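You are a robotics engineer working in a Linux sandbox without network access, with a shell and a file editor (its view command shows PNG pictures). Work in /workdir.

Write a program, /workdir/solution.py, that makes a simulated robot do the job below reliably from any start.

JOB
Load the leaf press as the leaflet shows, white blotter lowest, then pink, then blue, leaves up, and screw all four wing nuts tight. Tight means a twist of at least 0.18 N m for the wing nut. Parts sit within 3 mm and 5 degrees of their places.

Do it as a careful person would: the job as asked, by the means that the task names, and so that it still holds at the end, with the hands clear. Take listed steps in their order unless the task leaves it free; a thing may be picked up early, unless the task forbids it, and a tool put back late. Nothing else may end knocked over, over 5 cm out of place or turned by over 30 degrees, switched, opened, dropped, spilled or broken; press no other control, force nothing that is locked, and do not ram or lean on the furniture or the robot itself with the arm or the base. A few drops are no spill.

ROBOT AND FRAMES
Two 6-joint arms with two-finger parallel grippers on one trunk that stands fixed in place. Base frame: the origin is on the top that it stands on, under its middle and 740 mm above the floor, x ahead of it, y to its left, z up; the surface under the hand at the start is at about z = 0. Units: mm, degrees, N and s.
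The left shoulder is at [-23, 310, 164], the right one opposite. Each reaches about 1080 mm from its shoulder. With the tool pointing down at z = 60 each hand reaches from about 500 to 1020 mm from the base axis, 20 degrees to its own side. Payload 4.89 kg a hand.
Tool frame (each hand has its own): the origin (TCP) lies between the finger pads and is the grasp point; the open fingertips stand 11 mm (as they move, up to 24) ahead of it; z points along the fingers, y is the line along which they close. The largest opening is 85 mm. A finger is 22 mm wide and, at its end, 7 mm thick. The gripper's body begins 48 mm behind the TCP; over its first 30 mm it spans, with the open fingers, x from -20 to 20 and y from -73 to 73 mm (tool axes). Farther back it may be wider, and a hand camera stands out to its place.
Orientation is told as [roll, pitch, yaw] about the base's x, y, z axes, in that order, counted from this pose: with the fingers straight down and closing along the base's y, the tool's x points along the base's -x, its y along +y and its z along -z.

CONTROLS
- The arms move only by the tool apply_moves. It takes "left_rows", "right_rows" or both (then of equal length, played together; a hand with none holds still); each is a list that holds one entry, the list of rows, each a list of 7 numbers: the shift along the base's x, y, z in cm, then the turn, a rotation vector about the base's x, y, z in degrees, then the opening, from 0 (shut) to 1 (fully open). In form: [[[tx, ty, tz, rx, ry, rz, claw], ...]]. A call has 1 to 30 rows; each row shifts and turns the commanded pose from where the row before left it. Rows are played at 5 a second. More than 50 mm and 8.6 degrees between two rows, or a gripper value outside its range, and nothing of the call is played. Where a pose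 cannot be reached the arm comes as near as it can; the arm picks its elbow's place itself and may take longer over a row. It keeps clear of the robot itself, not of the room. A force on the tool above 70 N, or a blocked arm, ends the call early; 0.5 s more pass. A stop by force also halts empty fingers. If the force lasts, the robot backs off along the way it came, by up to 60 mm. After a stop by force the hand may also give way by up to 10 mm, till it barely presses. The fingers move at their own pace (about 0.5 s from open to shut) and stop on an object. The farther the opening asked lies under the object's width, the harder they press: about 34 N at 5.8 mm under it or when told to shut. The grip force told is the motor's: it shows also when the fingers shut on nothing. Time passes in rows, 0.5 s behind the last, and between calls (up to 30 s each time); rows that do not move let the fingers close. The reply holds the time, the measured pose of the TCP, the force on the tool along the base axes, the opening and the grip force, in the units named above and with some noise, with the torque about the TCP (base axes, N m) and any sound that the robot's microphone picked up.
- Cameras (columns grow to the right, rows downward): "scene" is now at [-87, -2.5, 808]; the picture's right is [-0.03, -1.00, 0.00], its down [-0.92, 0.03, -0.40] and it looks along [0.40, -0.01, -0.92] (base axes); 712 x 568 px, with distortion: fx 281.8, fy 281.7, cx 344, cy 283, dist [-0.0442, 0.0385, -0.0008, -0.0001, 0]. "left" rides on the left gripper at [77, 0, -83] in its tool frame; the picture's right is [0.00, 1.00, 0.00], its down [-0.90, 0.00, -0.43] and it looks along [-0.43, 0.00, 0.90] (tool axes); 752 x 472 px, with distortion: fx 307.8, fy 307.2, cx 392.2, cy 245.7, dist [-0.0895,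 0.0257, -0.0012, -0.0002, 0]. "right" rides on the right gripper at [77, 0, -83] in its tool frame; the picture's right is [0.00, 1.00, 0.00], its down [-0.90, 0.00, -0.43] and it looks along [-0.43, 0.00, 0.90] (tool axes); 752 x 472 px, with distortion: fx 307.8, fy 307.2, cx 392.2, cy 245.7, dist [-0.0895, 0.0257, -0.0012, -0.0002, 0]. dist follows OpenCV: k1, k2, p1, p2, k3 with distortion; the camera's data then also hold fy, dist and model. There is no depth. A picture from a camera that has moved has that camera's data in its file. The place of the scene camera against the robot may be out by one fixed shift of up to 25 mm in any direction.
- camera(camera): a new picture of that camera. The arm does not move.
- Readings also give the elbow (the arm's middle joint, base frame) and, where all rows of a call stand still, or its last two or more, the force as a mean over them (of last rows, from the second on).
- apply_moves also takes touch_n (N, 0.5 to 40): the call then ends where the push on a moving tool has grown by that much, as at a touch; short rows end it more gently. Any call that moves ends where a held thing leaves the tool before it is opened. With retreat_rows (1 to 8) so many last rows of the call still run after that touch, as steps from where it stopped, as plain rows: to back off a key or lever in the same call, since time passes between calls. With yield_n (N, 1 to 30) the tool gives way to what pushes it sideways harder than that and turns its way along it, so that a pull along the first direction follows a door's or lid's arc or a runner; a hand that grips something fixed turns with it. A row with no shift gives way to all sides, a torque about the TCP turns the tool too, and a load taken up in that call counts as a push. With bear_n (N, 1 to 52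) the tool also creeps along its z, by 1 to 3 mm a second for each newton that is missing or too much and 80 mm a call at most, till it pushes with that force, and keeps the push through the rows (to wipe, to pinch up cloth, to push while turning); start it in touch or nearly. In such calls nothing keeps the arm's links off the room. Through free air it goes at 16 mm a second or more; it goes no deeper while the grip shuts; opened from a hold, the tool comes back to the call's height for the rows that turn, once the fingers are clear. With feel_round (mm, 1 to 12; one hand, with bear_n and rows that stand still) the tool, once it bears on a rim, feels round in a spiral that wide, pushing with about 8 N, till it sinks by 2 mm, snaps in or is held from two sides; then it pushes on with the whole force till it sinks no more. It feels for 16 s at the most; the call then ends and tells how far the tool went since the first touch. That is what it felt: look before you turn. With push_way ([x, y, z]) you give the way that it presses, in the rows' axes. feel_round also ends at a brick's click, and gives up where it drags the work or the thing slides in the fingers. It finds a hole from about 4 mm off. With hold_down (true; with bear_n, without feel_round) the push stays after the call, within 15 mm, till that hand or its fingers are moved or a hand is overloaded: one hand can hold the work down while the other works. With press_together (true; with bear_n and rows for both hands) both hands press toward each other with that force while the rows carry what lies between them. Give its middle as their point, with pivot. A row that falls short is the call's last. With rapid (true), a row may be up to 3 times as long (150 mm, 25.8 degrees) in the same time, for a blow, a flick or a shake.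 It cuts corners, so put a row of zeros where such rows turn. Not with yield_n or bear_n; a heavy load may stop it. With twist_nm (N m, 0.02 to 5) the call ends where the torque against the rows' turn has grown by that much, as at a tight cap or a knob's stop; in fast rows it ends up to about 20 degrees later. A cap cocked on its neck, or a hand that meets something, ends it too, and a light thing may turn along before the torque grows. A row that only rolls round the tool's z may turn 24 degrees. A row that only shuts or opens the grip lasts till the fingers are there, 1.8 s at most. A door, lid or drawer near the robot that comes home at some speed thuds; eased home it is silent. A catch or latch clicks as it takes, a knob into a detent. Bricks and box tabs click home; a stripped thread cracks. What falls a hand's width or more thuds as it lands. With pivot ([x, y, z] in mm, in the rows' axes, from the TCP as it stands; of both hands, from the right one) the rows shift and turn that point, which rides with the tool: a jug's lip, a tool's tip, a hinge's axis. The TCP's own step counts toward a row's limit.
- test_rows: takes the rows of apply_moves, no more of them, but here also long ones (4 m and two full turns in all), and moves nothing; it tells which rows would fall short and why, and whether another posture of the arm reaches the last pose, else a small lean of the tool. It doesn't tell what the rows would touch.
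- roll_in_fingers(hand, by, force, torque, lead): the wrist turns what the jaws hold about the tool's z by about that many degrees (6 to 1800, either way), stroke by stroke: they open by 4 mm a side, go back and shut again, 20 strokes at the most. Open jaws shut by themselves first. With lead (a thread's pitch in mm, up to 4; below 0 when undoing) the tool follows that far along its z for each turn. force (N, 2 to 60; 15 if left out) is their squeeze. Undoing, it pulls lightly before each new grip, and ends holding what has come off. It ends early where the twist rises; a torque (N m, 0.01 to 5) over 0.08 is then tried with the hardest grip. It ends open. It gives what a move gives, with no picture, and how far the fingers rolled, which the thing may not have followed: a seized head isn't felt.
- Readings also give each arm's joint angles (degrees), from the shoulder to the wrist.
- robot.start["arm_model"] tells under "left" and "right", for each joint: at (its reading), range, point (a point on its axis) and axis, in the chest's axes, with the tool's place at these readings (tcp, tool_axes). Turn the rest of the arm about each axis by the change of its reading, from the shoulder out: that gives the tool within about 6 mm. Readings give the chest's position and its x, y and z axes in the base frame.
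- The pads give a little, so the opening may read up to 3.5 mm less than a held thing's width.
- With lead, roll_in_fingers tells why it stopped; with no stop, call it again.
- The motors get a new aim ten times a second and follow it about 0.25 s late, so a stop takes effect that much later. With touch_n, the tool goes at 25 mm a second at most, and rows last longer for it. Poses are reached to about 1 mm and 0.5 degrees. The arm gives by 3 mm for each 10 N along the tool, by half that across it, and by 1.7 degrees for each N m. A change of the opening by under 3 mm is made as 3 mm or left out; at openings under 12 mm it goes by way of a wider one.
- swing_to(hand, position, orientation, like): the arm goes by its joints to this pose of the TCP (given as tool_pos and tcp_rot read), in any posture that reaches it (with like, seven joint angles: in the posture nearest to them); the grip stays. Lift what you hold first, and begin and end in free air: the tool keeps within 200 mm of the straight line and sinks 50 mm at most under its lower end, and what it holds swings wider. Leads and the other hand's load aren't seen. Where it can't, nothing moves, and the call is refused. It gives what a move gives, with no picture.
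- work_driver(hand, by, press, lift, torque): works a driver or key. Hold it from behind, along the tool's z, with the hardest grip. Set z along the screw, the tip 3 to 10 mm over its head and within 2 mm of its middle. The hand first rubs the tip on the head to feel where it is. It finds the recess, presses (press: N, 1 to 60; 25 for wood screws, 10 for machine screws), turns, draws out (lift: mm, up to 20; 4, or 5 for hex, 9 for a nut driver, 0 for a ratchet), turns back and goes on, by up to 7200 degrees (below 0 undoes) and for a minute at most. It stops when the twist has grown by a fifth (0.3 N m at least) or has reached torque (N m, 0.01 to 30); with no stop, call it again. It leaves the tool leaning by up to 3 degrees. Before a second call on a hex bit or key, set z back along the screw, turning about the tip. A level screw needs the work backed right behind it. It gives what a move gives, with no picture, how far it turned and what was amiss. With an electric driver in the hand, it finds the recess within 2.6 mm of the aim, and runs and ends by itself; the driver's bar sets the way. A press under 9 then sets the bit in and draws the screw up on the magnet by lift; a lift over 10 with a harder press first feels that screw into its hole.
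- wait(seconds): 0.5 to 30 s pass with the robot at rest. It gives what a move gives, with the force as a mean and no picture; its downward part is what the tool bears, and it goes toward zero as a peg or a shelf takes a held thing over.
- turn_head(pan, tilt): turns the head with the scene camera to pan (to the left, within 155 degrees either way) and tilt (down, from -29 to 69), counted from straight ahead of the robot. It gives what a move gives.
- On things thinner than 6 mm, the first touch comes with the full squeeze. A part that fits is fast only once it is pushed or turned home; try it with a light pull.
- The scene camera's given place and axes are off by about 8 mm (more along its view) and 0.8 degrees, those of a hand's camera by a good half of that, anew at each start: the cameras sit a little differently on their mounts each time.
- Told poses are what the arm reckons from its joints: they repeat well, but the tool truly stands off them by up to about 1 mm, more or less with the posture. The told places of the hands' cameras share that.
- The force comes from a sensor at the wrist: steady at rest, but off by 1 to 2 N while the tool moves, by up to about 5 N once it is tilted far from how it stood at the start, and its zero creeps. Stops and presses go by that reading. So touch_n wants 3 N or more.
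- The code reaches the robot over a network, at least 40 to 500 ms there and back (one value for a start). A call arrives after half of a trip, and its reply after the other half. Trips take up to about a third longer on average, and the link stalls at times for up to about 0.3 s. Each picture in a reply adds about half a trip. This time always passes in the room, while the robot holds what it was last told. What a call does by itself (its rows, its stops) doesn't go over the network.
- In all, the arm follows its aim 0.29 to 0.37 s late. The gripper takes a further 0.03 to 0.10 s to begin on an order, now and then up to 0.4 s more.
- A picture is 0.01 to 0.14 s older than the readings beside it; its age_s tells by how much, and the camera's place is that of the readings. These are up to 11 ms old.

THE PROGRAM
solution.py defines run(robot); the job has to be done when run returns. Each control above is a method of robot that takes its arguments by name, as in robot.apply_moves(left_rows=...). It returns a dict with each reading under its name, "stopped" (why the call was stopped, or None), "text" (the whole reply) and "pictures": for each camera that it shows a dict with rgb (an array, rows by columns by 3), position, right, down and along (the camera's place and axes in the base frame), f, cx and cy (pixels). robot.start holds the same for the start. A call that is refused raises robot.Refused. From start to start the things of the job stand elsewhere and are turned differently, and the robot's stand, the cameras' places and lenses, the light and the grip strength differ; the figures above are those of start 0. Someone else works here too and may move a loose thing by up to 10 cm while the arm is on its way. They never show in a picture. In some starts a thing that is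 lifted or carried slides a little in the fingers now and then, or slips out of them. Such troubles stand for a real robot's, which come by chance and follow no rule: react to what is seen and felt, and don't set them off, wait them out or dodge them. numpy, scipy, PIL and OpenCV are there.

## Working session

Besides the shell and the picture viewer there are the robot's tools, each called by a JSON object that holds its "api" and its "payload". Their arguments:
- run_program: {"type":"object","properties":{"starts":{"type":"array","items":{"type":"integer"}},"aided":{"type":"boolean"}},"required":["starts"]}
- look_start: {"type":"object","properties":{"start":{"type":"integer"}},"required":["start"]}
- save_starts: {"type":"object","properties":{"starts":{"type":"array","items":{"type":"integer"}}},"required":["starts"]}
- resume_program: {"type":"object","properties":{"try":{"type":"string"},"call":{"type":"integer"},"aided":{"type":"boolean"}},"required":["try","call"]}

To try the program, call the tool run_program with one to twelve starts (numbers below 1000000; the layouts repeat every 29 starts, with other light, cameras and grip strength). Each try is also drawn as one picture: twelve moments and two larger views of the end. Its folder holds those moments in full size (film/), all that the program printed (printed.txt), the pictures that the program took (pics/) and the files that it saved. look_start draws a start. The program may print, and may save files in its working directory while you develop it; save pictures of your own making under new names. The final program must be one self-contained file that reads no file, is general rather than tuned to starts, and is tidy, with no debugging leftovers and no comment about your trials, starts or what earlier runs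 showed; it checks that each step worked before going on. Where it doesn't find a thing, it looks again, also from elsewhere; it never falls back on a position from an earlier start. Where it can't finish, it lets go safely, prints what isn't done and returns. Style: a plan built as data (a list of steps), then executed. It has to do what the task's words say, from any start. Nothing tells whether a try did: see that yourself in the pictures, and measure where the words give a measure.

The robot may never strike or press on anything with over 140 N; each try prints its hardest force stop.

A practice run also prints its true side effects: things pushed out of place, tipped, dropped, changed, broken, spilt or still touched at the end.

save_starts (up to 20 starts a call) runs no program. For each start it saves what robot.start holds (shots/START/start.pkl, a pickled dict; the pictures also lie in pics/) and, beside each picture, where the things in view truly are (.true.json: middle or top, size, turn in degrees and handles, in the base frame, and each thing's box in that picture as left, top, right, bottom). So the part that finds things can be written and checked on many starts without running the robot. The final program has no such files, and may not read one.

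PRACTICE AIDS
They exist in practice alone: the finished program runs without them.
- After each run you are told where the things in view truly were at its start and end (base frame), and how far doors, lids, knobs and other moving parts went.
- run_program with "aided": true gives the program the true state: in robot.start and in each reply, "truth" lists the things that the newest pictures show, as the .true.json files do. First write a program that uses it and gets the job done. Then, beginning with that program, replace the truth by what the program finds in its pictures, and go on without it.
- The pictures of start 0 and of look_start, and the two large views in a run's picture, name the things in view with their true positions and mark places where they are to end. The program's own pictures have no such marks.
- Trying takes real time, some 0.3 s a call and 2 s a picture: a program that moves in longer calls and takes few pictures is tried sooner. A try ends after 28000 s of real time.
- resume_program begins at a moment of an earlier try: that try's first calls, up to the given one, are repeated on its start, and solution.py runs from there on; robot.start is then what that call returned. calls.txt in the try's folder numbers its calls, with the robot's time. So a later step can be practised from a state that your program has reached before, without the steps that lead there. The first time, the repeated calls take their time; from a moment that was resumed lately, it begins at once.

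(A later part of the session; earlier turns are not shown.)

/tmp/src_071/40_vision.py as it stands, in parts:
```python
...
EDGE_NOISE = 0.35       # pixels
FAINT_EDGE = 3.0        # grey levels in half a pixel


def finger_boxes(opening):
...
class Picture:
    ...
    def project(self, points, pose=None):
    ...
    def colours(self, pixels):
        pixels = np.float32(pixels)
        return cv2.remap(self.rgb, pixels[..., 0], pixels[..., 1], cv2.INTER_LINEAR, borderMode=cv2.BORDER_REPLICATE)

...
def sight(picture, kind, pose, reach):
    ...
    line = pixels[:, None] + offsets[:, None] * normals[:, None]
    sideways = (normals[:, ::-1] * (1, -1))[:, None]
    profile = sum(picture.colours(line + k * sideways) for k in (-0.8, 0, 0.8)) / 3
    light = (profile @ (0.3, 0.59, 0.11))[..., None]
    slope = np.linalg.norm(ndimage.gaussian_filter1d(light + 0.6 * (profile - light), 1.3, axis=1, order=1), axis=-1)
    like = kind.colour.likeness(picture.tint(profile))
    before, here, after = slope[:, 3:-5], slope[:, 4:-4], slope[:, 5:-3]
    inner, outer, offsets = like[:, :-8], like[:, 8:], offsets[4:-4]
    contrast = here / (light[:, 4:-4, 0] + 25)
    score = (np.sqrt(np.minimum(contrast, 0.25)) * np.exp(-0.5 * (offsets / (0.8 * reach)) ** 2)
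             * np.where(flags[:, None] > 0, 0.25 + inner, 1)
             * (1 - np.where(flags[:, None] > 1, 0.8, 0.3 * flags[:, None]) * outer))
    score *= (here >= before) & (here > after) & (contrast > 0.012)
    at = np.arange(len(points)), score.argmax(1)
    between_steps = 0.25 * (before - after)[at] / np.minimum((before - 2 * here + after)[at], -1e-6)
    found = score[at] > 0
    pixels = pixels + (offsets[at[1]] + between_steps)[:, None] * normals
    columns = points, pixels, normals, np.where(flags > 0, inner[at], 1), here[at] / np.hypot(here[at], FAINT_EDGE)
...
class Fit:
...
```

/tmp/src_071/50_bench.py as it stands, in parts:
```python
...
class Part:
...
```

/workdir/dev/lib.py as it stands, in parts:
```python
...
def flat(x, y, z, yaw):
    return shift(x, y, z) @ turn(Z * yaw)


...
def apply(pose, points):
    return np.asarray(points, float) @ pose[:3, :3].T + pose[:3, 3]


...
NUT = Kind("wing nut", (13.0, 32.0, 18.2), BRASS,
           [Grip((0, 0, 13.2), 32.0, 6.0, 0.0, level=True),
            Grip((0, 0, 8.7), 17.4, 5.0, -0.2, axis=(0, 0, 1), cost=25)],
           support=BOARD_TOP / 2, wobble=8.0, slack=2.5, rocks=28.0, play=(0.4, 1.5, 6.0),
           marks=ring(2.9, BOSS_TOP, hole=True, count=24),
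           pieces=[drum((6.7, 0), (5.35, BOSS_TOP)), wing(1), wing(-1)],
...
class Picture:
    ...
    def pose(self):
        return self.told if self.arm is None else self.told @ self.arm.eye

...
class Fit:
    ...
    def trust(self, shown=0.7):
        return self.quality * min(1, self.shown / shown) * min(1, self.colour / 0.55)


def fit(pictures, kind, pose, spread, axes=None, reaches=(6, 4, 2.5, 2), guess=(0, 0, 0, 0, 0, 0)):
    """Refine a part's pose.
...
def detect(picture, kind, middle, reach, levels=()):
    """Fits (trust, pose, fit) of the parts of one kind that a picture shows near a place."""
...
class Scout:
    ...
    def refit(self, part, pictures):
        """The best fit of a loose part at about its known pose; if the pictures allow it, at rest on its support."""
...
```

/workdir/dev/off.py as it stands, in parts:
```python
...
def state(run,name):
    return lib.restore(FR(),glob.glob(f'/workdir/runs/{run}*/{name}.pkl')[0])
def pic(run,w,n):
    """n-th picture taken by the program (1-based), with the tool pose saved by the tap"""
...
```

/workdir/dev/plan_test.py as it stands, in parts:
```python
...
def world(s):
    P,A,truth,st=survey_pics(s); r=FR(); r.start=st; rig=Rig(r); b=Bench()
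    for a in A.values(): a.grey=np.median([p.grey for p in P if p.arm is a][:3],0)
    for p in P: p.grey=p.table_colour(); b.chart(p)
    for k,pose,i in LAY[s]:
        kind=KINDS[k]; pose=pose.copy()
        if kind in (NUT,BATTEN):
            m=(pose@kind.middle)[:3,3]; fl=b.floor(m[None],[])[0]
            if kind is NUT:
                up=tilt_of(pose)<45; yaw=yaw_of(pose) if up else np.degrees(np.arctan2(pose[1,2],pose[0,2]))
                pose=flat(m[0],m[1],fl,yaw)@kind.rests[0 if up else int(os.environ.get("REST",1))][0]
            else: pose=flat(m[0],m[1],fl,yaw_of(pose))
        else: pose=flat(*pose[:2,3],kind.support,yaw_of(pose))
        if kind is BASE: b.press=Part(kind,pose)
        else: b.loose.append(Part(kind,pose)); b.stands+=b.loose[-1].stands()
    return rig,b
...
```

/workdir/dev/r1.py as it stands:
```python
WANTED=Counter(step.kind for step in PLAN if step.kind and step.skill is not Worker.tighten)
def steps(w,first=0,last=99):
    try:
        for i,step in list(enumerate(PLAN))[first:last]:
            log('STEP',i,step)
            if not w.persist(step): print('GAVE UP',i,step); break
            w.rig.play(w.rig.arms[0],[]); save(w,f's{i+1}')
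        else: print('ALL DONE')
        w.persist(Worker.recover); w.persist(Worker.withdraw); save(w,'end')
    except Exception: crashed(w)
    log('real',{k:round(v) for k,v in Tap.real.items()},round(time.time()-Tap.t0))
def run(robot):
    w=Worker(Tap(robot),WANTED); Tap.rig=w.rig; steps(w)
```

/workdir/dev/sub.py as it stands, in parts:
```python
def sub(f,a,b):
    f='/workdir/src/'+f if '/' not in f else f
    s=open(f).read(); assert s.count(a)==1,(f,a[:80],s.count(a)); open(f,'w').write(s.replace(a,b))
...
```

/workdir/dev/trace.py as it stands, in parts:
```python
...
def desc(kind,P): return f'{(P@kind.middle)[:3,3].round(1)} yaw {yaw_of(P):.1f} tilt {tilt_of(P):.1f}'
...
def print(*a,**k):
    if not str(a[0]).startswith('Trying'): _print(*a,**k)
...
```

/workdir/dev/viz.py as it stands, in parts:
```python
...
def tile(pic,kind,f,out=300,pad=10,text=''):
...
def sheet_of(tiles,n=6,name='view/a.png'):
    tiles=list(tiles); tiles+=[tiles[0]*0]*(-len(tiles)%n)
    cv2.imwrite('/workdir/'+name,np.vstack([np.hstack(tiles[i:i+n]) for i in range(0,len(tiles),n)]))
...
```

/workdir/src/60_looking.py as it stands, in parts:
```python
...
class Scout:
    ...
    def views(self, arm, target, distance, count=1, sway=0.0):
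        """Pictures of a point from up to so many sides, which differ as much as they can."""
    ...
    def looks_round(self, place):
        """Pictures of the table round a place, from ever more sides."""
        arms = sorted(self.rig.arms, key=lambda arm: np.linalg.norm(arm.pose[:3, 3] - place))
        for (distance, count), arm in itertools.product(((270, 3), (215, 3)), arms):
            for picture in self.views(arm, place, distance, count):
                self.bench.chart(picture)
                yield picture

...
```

View /workdir/view/last.png

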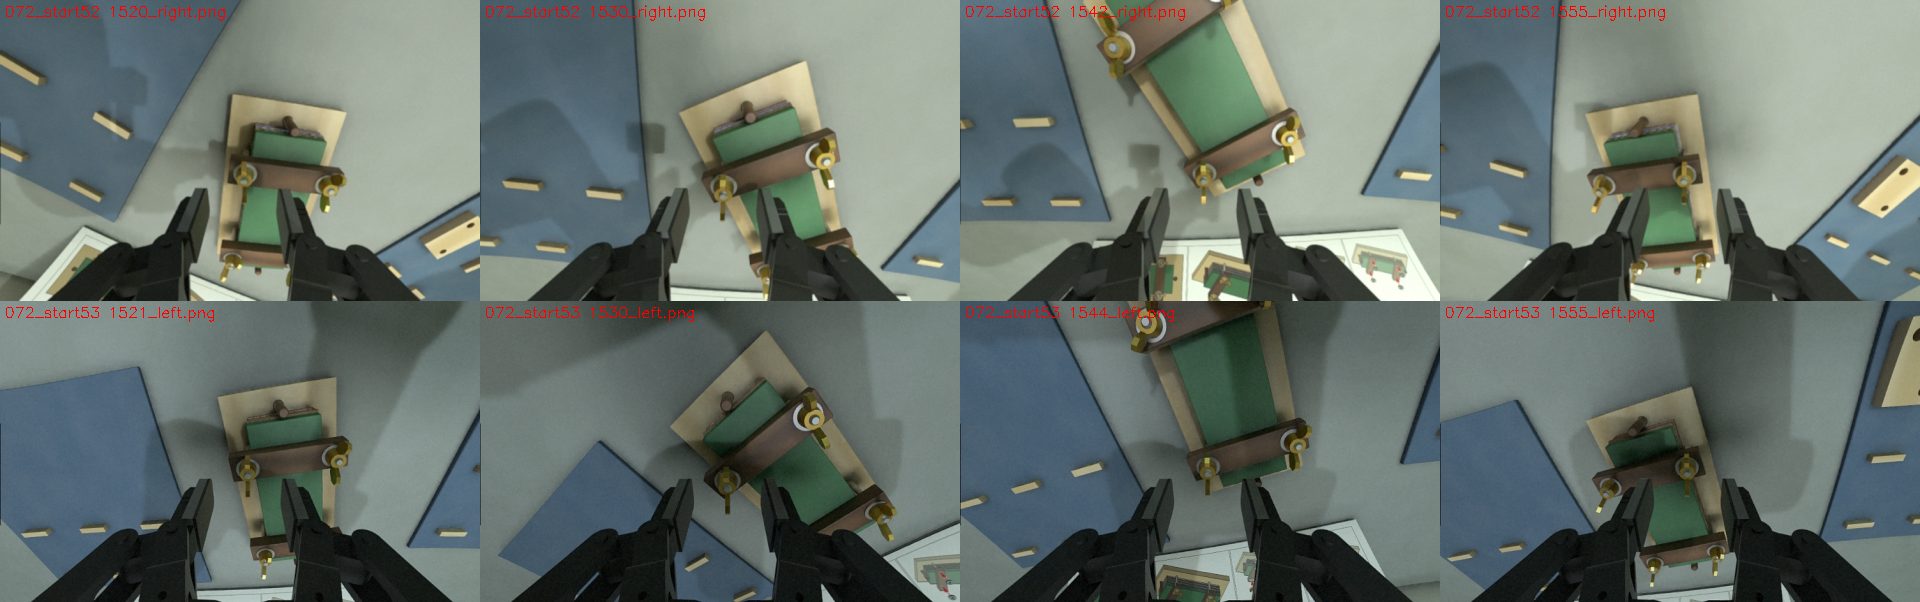

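```bash
cd /workdir; grep -n "STEP 1[89]\|STEP 20" runs/072_start52/log.txt; sed -n 1,200p src/50_bench.py; cat > /tmp/v.py <<'E'
from off import *
w=state('072_start52','s19')
lib.log=print
T=[]
for ns,pl in (((136,137),(187.2,-181.4)),((144,145),(188.2,-215.7))):
    P=[pic('072_start52',w,n) for n in ns][::-1]
    print([p.pose[:3,3] for p in P])
    G=[e for p in P for e in detect(p,NUT,np.array([*pl,6.]),60,(0,))]
    for t,g,_ in G[:6]:
        r=w.scout.refit(Part(NUT,g),P); print(ns,desc(NUT,g),'->',desc(NUT,r.pose),round(r.trust(),2))
    T+=[tile(p,NUT,r) for p in P]
for n in (134,135,142,143):
    p=pic('072_start52',w,n)
    pl=(187.5,-181.4) if n<140 else (188.2,-215.7)
    r=max((fit([p],NUT,flat(*pl,0,y)@NUT.rests[1][0],(3,3,.3,8,8,4)) for y in range(0,360,15)),key=lambda r:r.quality); T.append(tile(p,NUT,r))
sheet_of(T,4)
E
dev/py /tmp/v.py
```

```text
275:560 p120 STEP 18 run down: wing nut at (50.0, 33.0), 63 mm up
314:692 p130 STEP 19 run down: wing nut at (-50.0, -33.0), 63 mm up
421:965 p168 STEP 20 run down: wing nut at (50.0, -33.0), 63 mm up

# ---------------------------------------------------------------- what is known of the table

@dataclass(eq=False)
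class Part:
    kind: Kind
    pose: np.ndarray        # in the base frame; in the tool's while a hand holds it
    width: float = 0.0      # between the fingers that hold it
    origin: object = None   # the tool's pose when it took the part
    strayed: bool = False   # it no longer lies as it was laid out
    sighted: bool = False   # its pose in the hand rests on a clear view of it

    def outline(self):
        return apply(self.pose, np.concatenate([corners(np.multiply(self.kind.size, (share, 1, 1)))
                                                for share in (1, 0.5, 0)]))

    def moved(self, frame):
        return Part(self.kind, frame @ self.pose)

    def middle(self):
        return (self.pose @ self.kind.middle)[:3, 3]

    def box(self, margin=0.0):
        return self.pose @ self.kind.middle, np.add(self.kind.size, 2 * margin)

    def stands(self):
        """Boxes round the ribs, pin or holder on which the part is laid out."""
        x, y = self.pose[:2, 3]
        if self.kind is STOP:
            return [(shift(x, y, HOLDER_TOP / 2), (50, 50, HOLDER_TOP))]
        places = [] if self.kind.support != RISER_TOP else (-48, 48) if self.kind.large else (0,)
        size = (11, 41, RISER_TOP) if self.kind.large else (9, 9, RISER_TOP)
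        return [(flat(x, y, RISER_TOP / 2 - 1, yaw_of(self.pose)) @ shift(x=place), size) for place in places]


class Bench:
    """The parts that were found, those that are built in, and a map of the table under them."""
    CELL = 3.0

    def __init__(self):
        self.press = None
        self.loose = []
        self.built = []         # their poses are in the press's frame
        self.stands = []
        self.limits = (-60, -900), (LEAFLET_FOOT, 900)      # between which a part can have strayed
        self.missed = {}        # where a part of a kind was last seen before it went missing
        self.cells = plane_grid((250, 0), (330, 870), self.CELL, BOARD_TOP / 2)
        self.sums = np.full((3, *self.cells.shape[:2]), 1e-6)      # felt, bare table, weight
        self.boards = np.zeros(self.cells.shape[:2])

    def stack(self, without=None):
        return [part.moved(self.press.pose) for part in self.built if part is not without]

    def built_at(self, kind, place):
        return next((part for part in self.built
                     if part.kind is kind and np.linalg.norm(part.pose[:2, 3] - place) < 5), None)

    def of_kind(self, kind):
        return [part for part in self.loose if part.kind is kind]

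    def at_hand(self, kind):
        """The loose parts of a kind: first the strays, then the nearest to the press."""
        return sorted(self.of_kind(kind), key=lambda part: (not part.strayed, gap(part.pose, self.press.pose)[0]))

    def count(self, kind):
        return sum(part.kind is kind for part in self.loose + self.built)

    def lose(self, part):
        """Strike off a part that is not where it was."""
        self.loose = [other for other in self.loose if other is not part]
        self.missed[part.kind] = part.middle() * (1, 1, 0) + (0, 0, 10)

    def boxes(self, without=None):
        """Everything that a hand has to keep clear of."""
        return ([part.box(1.0) for part in self.loose if part is not without] + self.stands
                + [part.box() for part in [self.press, *self.stack(without)]]
                + [(self.press.pose @ shift(x, y, STUD_TOP / 2), (6, 6, STUD_TOP)) for x, y in STUDS])

    def levels(self, place, reach):
        """The heights on which something dropped near a place may have come to lie."""
        levels = [BOARD_TOP / 2]
        for middle, size in self.boxes():
            top = middle[2, 3] + size[2] / 2
            if min(size[:2]) > 20 and box_distance(place, [(middle, size)]) < reach and top > min(levels) + 6:
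                levels += [top] if all(abs(top - level) > 6 for level in levels) else []
        return levels

    def admits(self, part):
        """Whether a part that seems to be seen can be there; only one that has strayed may lie on others."""
        solid = [self.press, *self.stack()]
        for other in self.loose + solid:
            if overlap(part.kind, part.pose, other.kind, other.pose):
                distance, degrees = gap(part.pose, nearest_half_turn(other.pose, part.pose))
                distinct = other.kind.large and (distance > 12 or degrees > 10)
                if not part.strayed or other.kind is part.kind and not distinct:
                    return False
        core = apply(part.pose @ part.kind.middle, corners(np.maximum(np.subtract(part.kind.size, 8), 0) * (1, 1, 0)))
        covers = [(middle, size - (6, 6, 0)) for middle, size in (other.box() for other in solid if other.kind.large)]
        buried = (self.floor(core, covers) - core[:, 2]).max() > 6
        within = np.all((self.limits[0] < part.middle()[:2]) & (part.middle()[:2] < self.limits[1]))
        return not part.strayed or within and abs(self.hover(part)) < 11 and not buried

    def hover(self, part):
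        """How far a part seems to be over the floor or the stand that it is most likely to rest on."""
        points, support = apply(part.pose, part.kind.bearings()), part.kind.support
        lowest = points[:, 2].min()
        below = [box for box in self.boxes() if box[0][2, 3] < lowest]
        over_floor = (points[:, 2] - self.floor(points, below)).min()
        return min(over_floor, lowest - support, key=abs) if support > BOARD_TOP else over_floor

    def chart(self, picture):
        """Add what a picture shows of the felt boards and of the bare table; near views count most."""
        weight = picture.shows(self.cells) * (300 / np.linalg.norm(self.cells - picture.pose[:3, 3], axis=-1)) ** 6
        tints = picture.tint(picture.colours(picture.project(self.cells)))
        self.sums += weight * np.stack([FELT.likeness(tints), TABLE.likeness(tints), np.ones_like(weight)])
        felt = ndimage.binary_opening(self.sums[0] > np.maximum(self.sums[1], 0.25 * self.sums[2]), np.ones((2, 2)))
        felt &= np.linalg.norm(self.cells, axis=-1) > 75
        patches, count = ndimage.label(ndimage.binary_dilation(felt, iterations=3))
        boards = np.zeros(felt.shape, np.uint8)
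        for patch in range(1, count + 1):
            cells = np.argwhere(felt & (patches == patch))[:, ::-1]
            if len(cells) > 400:
                cv2.fillConvexPoly(boards, cv2.convexHull(np.int32(cells)), 1)
        self.boards = BOARD_TOP * boards

    def cell(self, points):
        """The row and the column of the map at each point."""
        cell = np.rint((points[..., 1::-1] - self.cells[0, 0, 1::-1]) / self.CELL).astype(int)
        return tuple(np.moveaxis(np.clip(cell, 0, np.array(self.boards.shape) - 1), -1, 0))

    def floor(self, points, boxes):
        """The height of whatever lies under each point."""
        heights = self.boards[self.cell(points)]
        for middle, size in boxes:
            if np.abs(middle[:2, 3] - points[0, :2]).max() < max(size) + 100:
                level = np.column_stack([points[:, :2], np.full(len(points), middle[2, 3])])
                under = np.all(np.abs((level - middle[:3, 3]) @ middle[:3, :3]) < np.add(size, 1.0) / 2, axis=1)
                heights[under] = np.maximum(heights[under], middle[2, 3] + np.abs(middle[2, :3]) @ size / 2)
        return heights

    def clear_spots(self, kind, near, without=None):
        """For some bare spots of the table, the nearest to a point first, the level poses with room for a part."""
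        boxes = self.boxes(without)
        sideways = [middle[1, 3] for middle, _ in boxes]
        x, y = self.cells[..., 0], self.cells[..., 1]
        bare = ndimage.median_filter(self.sums[1] / self.sums[2], 3) > 0.35
        bare &= (x > 60) & (x < LEAFLET_FOOT - 30) & (y > min(sideways) - 40) & (y < max(sideways) + 40)
        bare &= box_distance(self.cells, [(shift(z=BOARD_TOP / 2 - m[2, 3]) @ m, size) for m, size in boxes]) > 5
        radius = (kind.size[1] if kind.large else max(kind.size)) / 2 + 22
        room = ndimage.distance_transform_edt(bare & (self.boards == 0)) * self.CELL - radius
        places, yaws = self.cells[room > 0][::3] * (1, 1, 0), np.arange(0, 360, 30)
        ends = circle((kind.size[0] - kind.size[1]) / 2 * kind.large, 0, len(yaws))
        rooms = np.minimum(*(room[self.cell(places[:, None] + sign * ends)] for sign in (1, -1)))
        spots = []
        for index in np.argsort(np.linalg.norm(places - near, axis=1) - 4 * np.clip(rooms, 0, 20).mean(1)):
            if rooms[index].max() > 0 and all(np.linalg.norm(places[index] - other[0][:3, 3]) > 70 for other in spots):
                spots.append([flat(*places[index], yaw) for yaw in yaws[rooms[index] > 0]])
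        return spots[:6]
[array([ 183.8, -181.5,  286.4]), array([ 192.7, -179.8,  286.5])]
  refit free 1.00 hover -7.6 rest 0.85
(136, 137) [ 187.  -181.2    2.4] yaw -98.8 tilt 91.1 -> [ 187.2 -181.4   -1. ] yaw -90.5 tilt 90.0 1.0
  refit free 1.00 hover -6.4 rest 0.87
(136, 137) [ 187.1 -181.1    4.5] yaw -96.0 tilt 90.7 -> [ 187.2 -181.3    0.2] yaw -91.2 tilt 90.1 1.0
  refit free 1.00 hover -7.6 rest 0.89
(136, 137) [ 187.4 -181.2    0.7] yaw -172.2 tilt 116.1 -> [ 187.3 -181.3   -0.8] yaw -80.9 tilt 89.3 1.0
  refit free 1.00 hover -6.3 rest 0.89
(136, 137) [ 187.4 -181.2    3. ] yaw -176.5 tilt 117.6 -> [ 187.3 -181.3    0.5] yaw -85.5 tilt 89.6 1.0
  refit free 0.44 hover 3.6 rest 0.43
(136, 137) [ 187.1 -189.2    9.5] yaw 56.4 tilt 5.5 -> [ 186.6 -189.    13.5] yaw 57.0 tilt 8.0 0.44
  refit free 0.43 hover 1.8 rest 0.44
(136, 137) [ 187.2 -189.1   12.5] yaw 56.4 tilt 5.4 -> [ 186.6 -189.1   10.2] yaw 57.8 tilt 11.6 0.44
[array([ 183.1, -216.4,  285.4]), array([ 193.6, -214.5,  286.1])]
  refit free 0.96 hover -3.2 rest 0.89
(144, 145) [ 188.  -215.3    3.4] yaw -84.0 tilt 89.2 -> [ 188.3 -215.6    3.5] yaw 97.6 tilt 90.3 0.96
  refit free 0.96 hover -1.4 rest 0.81
(144, 145) [ 188.  -215.3    4.9] yaw -88.1 tilt 89.7 -> [ 188.4 -215.4    5.1] yaw -94.3 tilt 90.6 0.96
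  refit free 0.98 hover -8.1 rest 0.96
(144, 145) [ 188.5 -215.5    2.6] yaw -173.8 tilt 119.4 -> [ 188.2 -215.7   -1.2] yaw -65.7 tilt 88.8 0.98
  refit free 0.98 hover -6.1 rest 0.87
(144, 145) [ 188.4 -215.5    0.9] yaw -172.5 tilt 118.1 -> [ 188.3 -215.6    0.8] yaw 33.4 tilt 89.0 0.98
  refit free 0.41 hover -2.4 rest 0.41
(144, 145) [ 187.7 -223.4   12.8] yaw 60.0 tilt 9.1 -> [ 187.2 -223.4   10.3] yaw 60.9 tilt 12.8 0.41
  refit free 0.44 hover -5.5 rest 0.38
(144, 145) [ 187.7 -223.5    9.7] yaw 59.8 tilt 7.5 -> [ 187.5 -223.6    4.7] yaw 60.5 tilt 11.1 0.44
```

View /workdir/view/a.png

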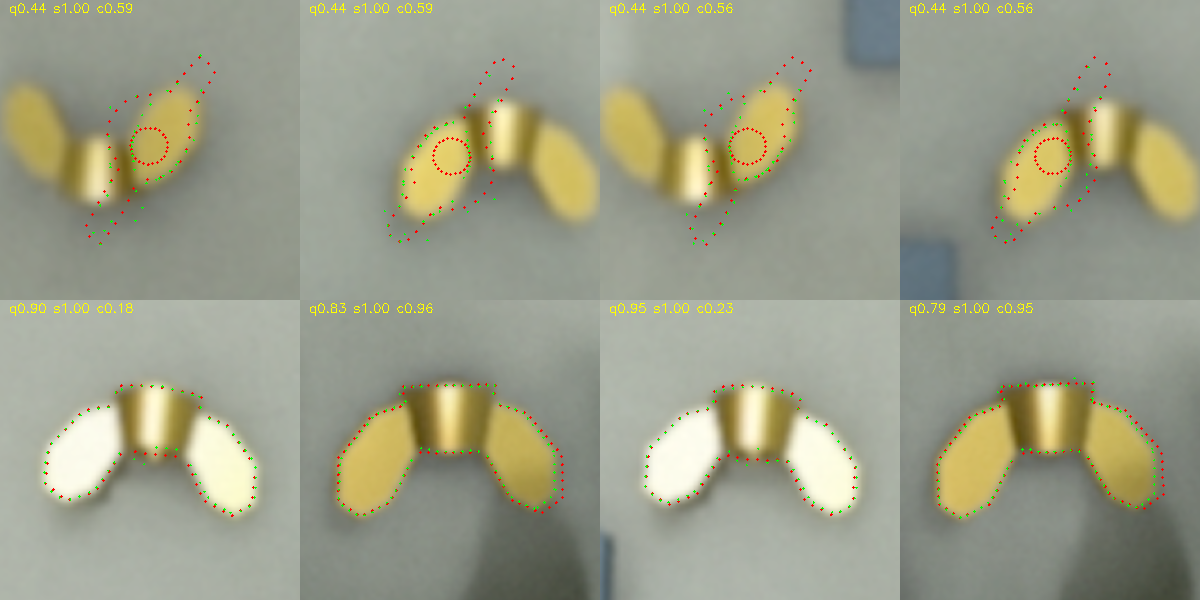

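```bash
cd /workdir; cat > /tmp/e.py <<'E'
from sub import *
sub('60_looking.py','''            for picture in self.views(arm, place, distance, count):
''','''            for picture in self.views(arm, place, distance, count, 40):
''')
sub('40_vision.py','''    contrast = here / (light[:, 4:-4, 0] + 25)
''','''    if kind is NUT:
        inner = np.maximum(inner, profile[:, :-8, :2].min(-1) > GLARE)
    contrast = here / (light[:, 4:-4, 0] + 25)
''')
sub('40_vision.py','''FAINT_EDGE = 3.0        # grey levels in half a pixel
''','''FAINT_EDGE = 3.0        # grey levels in half a pixel
GLARE = 235             # the level from which on shining brass shows no colour
''')
E
cat > /tmp/v.py <<'E'
from off import *
w=state('072_start52','s19')
T=[]
for n in (134,142,150,151,152):
    p=pic('072_start52',w,n)
    pl=(187.5,-181.4) if n<140 else (188.2,-215.7) if n<145 else (175,-247.5)
    r=max((fit([p],NUT,flat(*pl,0,y)@NUT.rests[1][0],(3,3,.3,8,8,4)) for y in range(0,360,15)),key=lambda r:r.quality); T.append(tile(p,NUT,r))
    uv=p.project(apply(r.pose,np.array([[0,11,11.],[0,-11,11.]])))
    print(n,p.colours(uv[None]),r.quality,r.colour)
for ns,pl in (((134,135),(187.2,-181.4)),((142,143),(188.2,-215.7))):
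    P=[pic('072_start52',w,n) for n in ns]
    r=max((w.scout.refit(Part(NUT,flat(*pl,0,y)@NUT.rests[1][0]),P) for y in range(0,360,30)),key=Fit.trust); print(desc(NUT,r.pose),r.quality,r.colour)
E
dev/py /tmp/v.py; dev/py /tmp/e.py; dev/build.sh dev/trace.py dev/r1.py; dev/py /tmp/v.py; awk '$1>=1100 && $1<=1215' runs/072_start52/log.txt | grep -v "refit\|stroke" | cut -c1-200;  awk '$1>=915 && $1<=970 || $1>=1115 && $1<=1225' runs/072_start53/log.txt | grep -v "refit\|stroke" | cut -c1-200
```

```text
134 [[[252.  249.5 199.9]
  [250.1 248.6 228.6]]] 0.8983050847457628 0.18161672871028584
142 [[[252.7 251.3 216.5]
  [253.5 252.  230. ]]] 0.9508196721311475 0.23130975438202583
150 [[[254.2 254.1 224.6]
  [253.  253.9 235.1]]] 0.9516129032258065 0.21528902778738132
151 [[[157.  134.1  50. ]
  [202.1 169.5  69.1]]] 0.8518518518518519 0.9420077887295999
152 [[[253.3 251.4 221.6]
  [251.5 250.1 228.1]]] 0.9298245614035088 0.2076866388241048
  refit free 0.37 hover -2.4 rest 0.23
  refit free 0.28 hover -3.9 rest 0.19
  refit free 0.15 hover -4.3 rest 0.10
  refit free 0.18 hover 2.9 rest 0.10
  refit free 0.13 hover -4.9 rest 0.07
  refit free 0.24 hover -1.0 rest 0.20
  refit free 0.15 hover 0.9 rest 0.11
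  refit free 0.19 hover -3.1 rest 0.10
  refit free 0.11 hover -2.0 rest 0.11
  refit free 0.23 hover 0.9 rest 0.11
  refit free 0.24 hover 5.4 rest 0.10
  refit free 0.21 hover 0.5 rest 0.13
[ 187.8 -181.5    4.6] yaw 65.9 tilt 88.1 0.7068965517241379 0.284336185033673
  refit free 0.43 hover -1.7 rest 0.39
  refit free 0.19 hover 0.3 rest 0.17
  refit free 0.17 hover -7.6 rest 0.12
  refit free 0.17 hover -3.3 rest 0.10
  refit free 0.14 hover -5.9 rest 0.10
  refit free 0.21 hover 4.8 rest 0.16
  refit free 0.13 hover 4.1 rest 0.01
  refit free 0.15 hover 8.5 rest 0.08
  refit free 0.12 hover -4.2 rest 0.10
  refit free 0.30 hover 4.0 rest 0.18
  refit free 0.25 hover -0.7 rest 0.21
  refit free 0.26 hover -3.7 rest 0.22
[ 188.3 -215.8    6.8] yaw -91.6 tilt 90.5 0.8024691358024691 0.26921144737900593
134 [[[252.  249.5 199.9]
  [250.1 248.5 228.5]]] 0.8983050847457628 0.9066988158803558
142 [[[252.7 251.3 216.5]
  [253.5 252.  230. ]]] 0.9508196721311475 0.9359302395780305
150 [[[254.2 254.1 224.7]
  [253.  253.9 235.1]]] 0.9516129032258065 0.9244828975376491
151 [[[157.  134.1  50. ]
  [202.1 169.5  69.1]]] 0.8518518518518519 0.9420077887295999
152 [[[253.4 251.5 221.9]
  [251.4 250.  228. ]]] 0.9107142857142857 0.905235813424543
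  refit free 0.87 hover -0.2 rest 0.79
  refit free 0.45 hover -5.4 rest 0.40
  refit free 0.16 hover -4.2 rest 0.08
  refit free 0.23 hover -1.5 rest 0.26
  refit free 0.24 hover -4.7 rest 0.19
  refit free 0.27 hover -1.0 rest 0.28
  refit free 0.25 hover -6.6 rest 0.19
  refit free 0.29 hover -3.0 rest 0.28
  refit free 0.17 hover -1.8 rest 0.19
  refit free 0.22 hover -6.8 rest 0.30
  refit free 0.36 hover 3.1 rest 0.23
  refit free 0.49 hover -4.8 rest 0.32
[ 187.5 -181.3    6.9] yaw -92.3 tilt 90.3 0.7948717948717948 0.95655380941168
  refit free 0.81 hover -0.3 rest 0.75
  refit free 0.41 hover -3.1 rest 0.44
  refit free 0.18 hover -9.3 rest 0.32
  refit free 0.20 hover -4.4 rest 0.05
  refit free 0.20 hover -6.5 rest 0.21
  refit free 0.23 hover -0.7 rest 0.26
  refit free 0.27 hover -0.8 rest 0.23
  refit free 0.27 hover -2.5 rest 0.15
  refit free 0.17 hover 2.3 rest 0.19
  refit free 0.33 hover 4.0 rest 0.21
  refit free 0.26 hover 1.3 rest 0.34
  refit free 0.47 hover -1.8 rest 0.44
[ 188.4 -215.7    6.9] yaw -89.7 tilt 90.1 0.75 0.9337072513347684
1112 p183 press [344.2 -115.2 6.5] yaw 27.2 tilt 0.0 q 0.96 s 0.28 c 0.88
1112 p183 nut 58.0 [50.1 -33.6 58.4] yaw 0 tilt 1 t 0.88
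1116 p183 stopped: stopped in row 4 (right hand): the torque grew by the amount asked; the commanded pose is now the measured one 3.2 29.1
1118 p183 1887s saved s21
1118 p183 STEP 21 run down: wing nut at (-50.0, 33.0), 63 mm up
1118 p183 move [208.1 -468. 12.9] yaw 109.9 tilt 88.9 left -10 False 2 1
1127 p184 seen 1 [208.7 -465.8 13.] yaw -119.4 tilt 87.0 q 0.87 s 1.00 c 0.70
1130 p185 seen 2 [208.2 -466.2 12.7] yaw -106.7 tilt 91.1 q 0.80 s 1.00 c 0.70
1134 p185 weak 12.9 0.3
1135 p185 stopped: stopped in row 2 (left hand): the held thing left the tool; the commanded pose is now the measured one 9.7 1.4
1135 p185 weak 9.7 1.4
1136 p185 gripped 9.7 18.0 [1.2 1.3 0.8] [0.1 -0.7 2.8] False
1141 p185 TROUBLE there is no clear way for the left hand
1155 p186 held [3.5 0.2 0. 0. 0.9 -0.] 0.83 [-0.4 0.1 -4.8 0. 0.9 1.6] 0.58
1163 p187 press [343.9 -114.9 6.3] yaw 27.2 tilt 0.0 q 0.99 s 0.51 c 0.99
1163 p187 move [142. -273. 10.4] yaw -120.0 tilt 91.2 left -18 False 1 0
1168 p188 seen 1 [144.1 -272.5 9.9] yaw -58.0 tilt 117.6 q 0.77 s 1.00 c 0.97
1171 p189 seen 2 [144.1 -274. 6.3] yaw -119.3 tilt 90.7 q 0.71 s 1.00 c 0.97
1171 p189 reconsider
1171 p189 move [144.1 -274. 6.3] yaw -119.3 tilt 90.7 right 58 True 1 0
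1179 p190 seen 1 [143.6 -274.3 6.4] yaw -115.8 tilt 91.8 q 0.75 s 1.00 c 0.99
1182 p191 seen 2 [143.7 -274.3 6.5] yaw -119.7 tilt 90.6 q 0.70 s 1.00 c 0.99
1185 p191 stopped: stopped in row 2 (right hand): the held thing left the tool; the commanded pose is now the measured one 27.1 0.0
1185 p191 weak 27.1 0.0
1186 p191 weak 24.4 0.9
1187 p191 weak 21.2 0.1
1188 p191 weak 18.4 0.1
1188 p191 gripped 18.4 0.1 [2.7 -1. 4.2] [-3.8 3.1 -0.1] True
1189 p191 TROUBLE the fingers did not close on the wing nut
1196 p193 candidate wing nut 0.85 [153.3 -270.8 7.5] yaw -141.5 tilt 91.0
1199 p194 press [344.4 -114.9 6.5] yaw 27.2 tilt 0.0 q 1.00 s 0.51 c 1.00
1199 p194 move [153.3 -270.8 7.5] yaw -141.5 tilt 91.0 right 40 True 1 0
1205 p195 seen 1 [152.4 -271.5 7.1] yaw -151.3 tilt 88.9 q 0.77 s 1.00 c 0.96
1208 p196 seen 2 [153.1 -271.5 6.3] yaw -140.3 tilt 92.3 q 0.71 s 1.00 c 0.96
1214 p196 gripped 31.5 19.0 [0. -1.6 6.7] [-0.4 1.1 -0.7] True
917 p159 stopped: stopped in row 3 (left hand): the torque grew by the amount asked; the commanded pose is now the measured one 3.2 26.9
919 p159 1597s saved s20
919 p159 STEP 20 run down: wing nut at (50.0, -33.0), 63 mm up
919 p159 move [305.4 -100.8 12.6] yaw -154.0 tilt 90.8 left 32 False 1 0
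924 p160 seen 1 [303. -102.1 12.5] yaw 42.2 tilt 91.2 q 0.91 s 1.00 c 0.93
927 p161 seen 2 [303. -102.1 12.4] yaw 41.9 tilt 91.2 q 0.83 s 1.00 c 0.94
927 p161 reconsider
927 p161 move [303. -102.1 12.4] yaw 41.9 tilt 91.2 left 40 True 1 0
931 p162 seen 1 [303.3 -102.5 12.6] yaw 38.7 tilt 90.2 q 0.93 s 1.00 c 0.95
934 p163 seen 2 [303. -102.5 12.1] yaw 46.6 tilt 92.6 q 0.88 s 1.00 c 0.92
937 p163 stopped: stopped in row 2 (left hand): the held thing left the tool; the commanded pose is now the measured one 27.9 0.2
937 p163 weak 27.9 0.2
938 p163 weak 23.9 0.1
939 p163 weak 20.7 0.0
940 p163 weak 18.1 0.1
940 p163 gripped 18.1 0.1 [1.8 0.3 1.2] [0.6 -0.9 0.1] True
941 p163 TROUBLE the fingers did not close on the wing nut
948 p165 candidate wing nut 0.98 [303.6 -90.5 5.7] yaw -86.7 tilt 90.0
951 p166 press [336.4 222.3 6.3] yaw 4.7 tilt 0.0 q 1.00 s 0.57 c 0.81
951 p166 SHOVE [303.6 -90.5 5.7] yaw -86.7 tilt 90.0 left [17.7 -42.6 0.] 0.0
966 p168 candidate wing nut 0.96 [304.3 -130.2 11.8] yaw 114.2 tilt 120.1
969 p169 press [336.5 222.3 6.4] yaw 4.7 tilt 0.0 q 0.98 s 0.56 c 0.88
969 p169 move [304.3 -130.2 11.8] yaw 114.2 tilt 120.1 left 50 False 1 0
1118 p182 stopped: stopped in row 3 (left hand): the torque grew by the amount asked; the commanded pose is now the measured one 3.2 27.3
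1120 p182 1953s saved s21
1120 p182 STEP 21 run down: wing nut at (-50.0, 33.0), 63 mm up
1120 p182 move [220.1 -151.8 12.8] yaw -67.9 tilt 89.4 left 32 False 1 0
1125 p183 seen 1 [218.2 -150.6 11.] yaw 35.9 tilt 115.1 q 0.92 s 1.00 c 0.80
1128 p184 seen 2 [216.8 -150.8 12.8] yaw -33.0 tilt 90.5 q 0.73 s 1.00 c 0.81
1128 p184 reconsider
1128 p184 move [216.8 -150.8 12.8] yaw -33.0 tilt 90.5 left 10 False 2 1
1134 p185 seen 1 [217.2 -150.9 12.7] yaw -36.1 tilt 89.2 q 0.87 s 1.00 c 0.89
1137 p186 seen 2 [217. -151. 12.3] yaw -32.1 tilt 90.6 q 0.86 s 1.00 c 0.89
1142 p186 gripped 16.7 18.8 [0.3 -0.3 0.] [-0.9 0.6 -0.3] False
1146 p187 held [-0.4 -0.2 -0. 0.1 1.4 -1.6] 0.86 [-0.5 -0.3 1.3 -0. 0.6 1.9] 0.87
1149 p187 touch [0.2 -0.2 2.1] [0.2 -0.5 0.3]
1151 p187 move [142. 9. 6.5] yaw -60.0 tilt 90.0 left 40 False 1 0
1157 p188 seen 1 [140.3 7.4 6.5] yaw 37.3 tilt 92.0 q 0.98 s 1.00 c 0.98
1160 p189 seen 2 [140.4 7.7 6.4] yaw 38.4 tilt 92.2 q 0.84 s 1.00 c 0.97
1164 p189 weak 26.8 0.0
1165 p189 weak 21.3 0.6
1166 p189 weak 21.3 0.7
1167 p189 weak 17.3 0.0
1167 p189 gripped 17.3 0.0 [1.4 -0.3 8.7] [1.2 -2. -0.1] True
1168 p189 TROUBLE the fingers did not close on the wing nut
1175 p191 candidate wing nut 0.87 [141.3 21. 6.6] yaw 70.6 tilt 91.8
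1178 p192 press [336.4 221. 6.5] yaw 4.1 tilt 0.0 q 1.00 s 0.51 c 0.89
1178 p192 move [141.3 21. 6.6] yaw 70.6 tilt 91.8 left 40 True 1 0
1183 p193 seen 1 [141.1 21.1 6.4] yaw 67.4 tilt 91.7 q 0.98 s 1.00 c 0.99
1186 p194 seen 2 [141.3 20.9 6.3] yaw 68.6 tilt 91.8 q 0.96 s 1.00 c 0.99
1190 p194 weak 23.9 0.6
1191 p194 weak 23.9 0.5
1192 p194 weak 21.3 0.0
1193 p194 weak 18.1 0.0
1193 p194 gripped 18.1 0.0 [2.2 1.3 8.] [2.3 -0.8 0.1] True
1194 p194 TROUBLE the fingers did not close on the wing nut
1201 p196 candidate wing nut 0.98 [134.6 33.3 6.5] yaw 98.3 tilt 91.6
1204 p197 press [336.5 221.1 6.2] yaw 4.1 tilt 0.0 q 1.00 s 0.52 c 0.94
1204 p197 move [134.6 33.3 6.5] yaw 98.3 tilt 91.6 left 40 True 1 0
1209 p198 seen 1 [134.7 32.8 6.4] yaw 97.7 tilt 91.6 q 0.96 s 1.00 c 1.00
1212 p199 seen 2 [134.7 32.9 6.5] yaw 97.4 tilt 91.5 q 0.93 s 1.00 c 0.99
1215 p199 gripped 31.5 18.4 [0.3 1.1 4.2] [2.2 -0.2 -0.4] True
1219 p200 held [0. -0.1 -0. -0.2 -0.3 0.1] 0.77 [-0.3 -0.1 0.5 0.1 -0.3 -0.6] 0.79
1222 p200 move [178. 141. 9.] yaw 30.0 tilt 0.0 left 0 False 0 0
```

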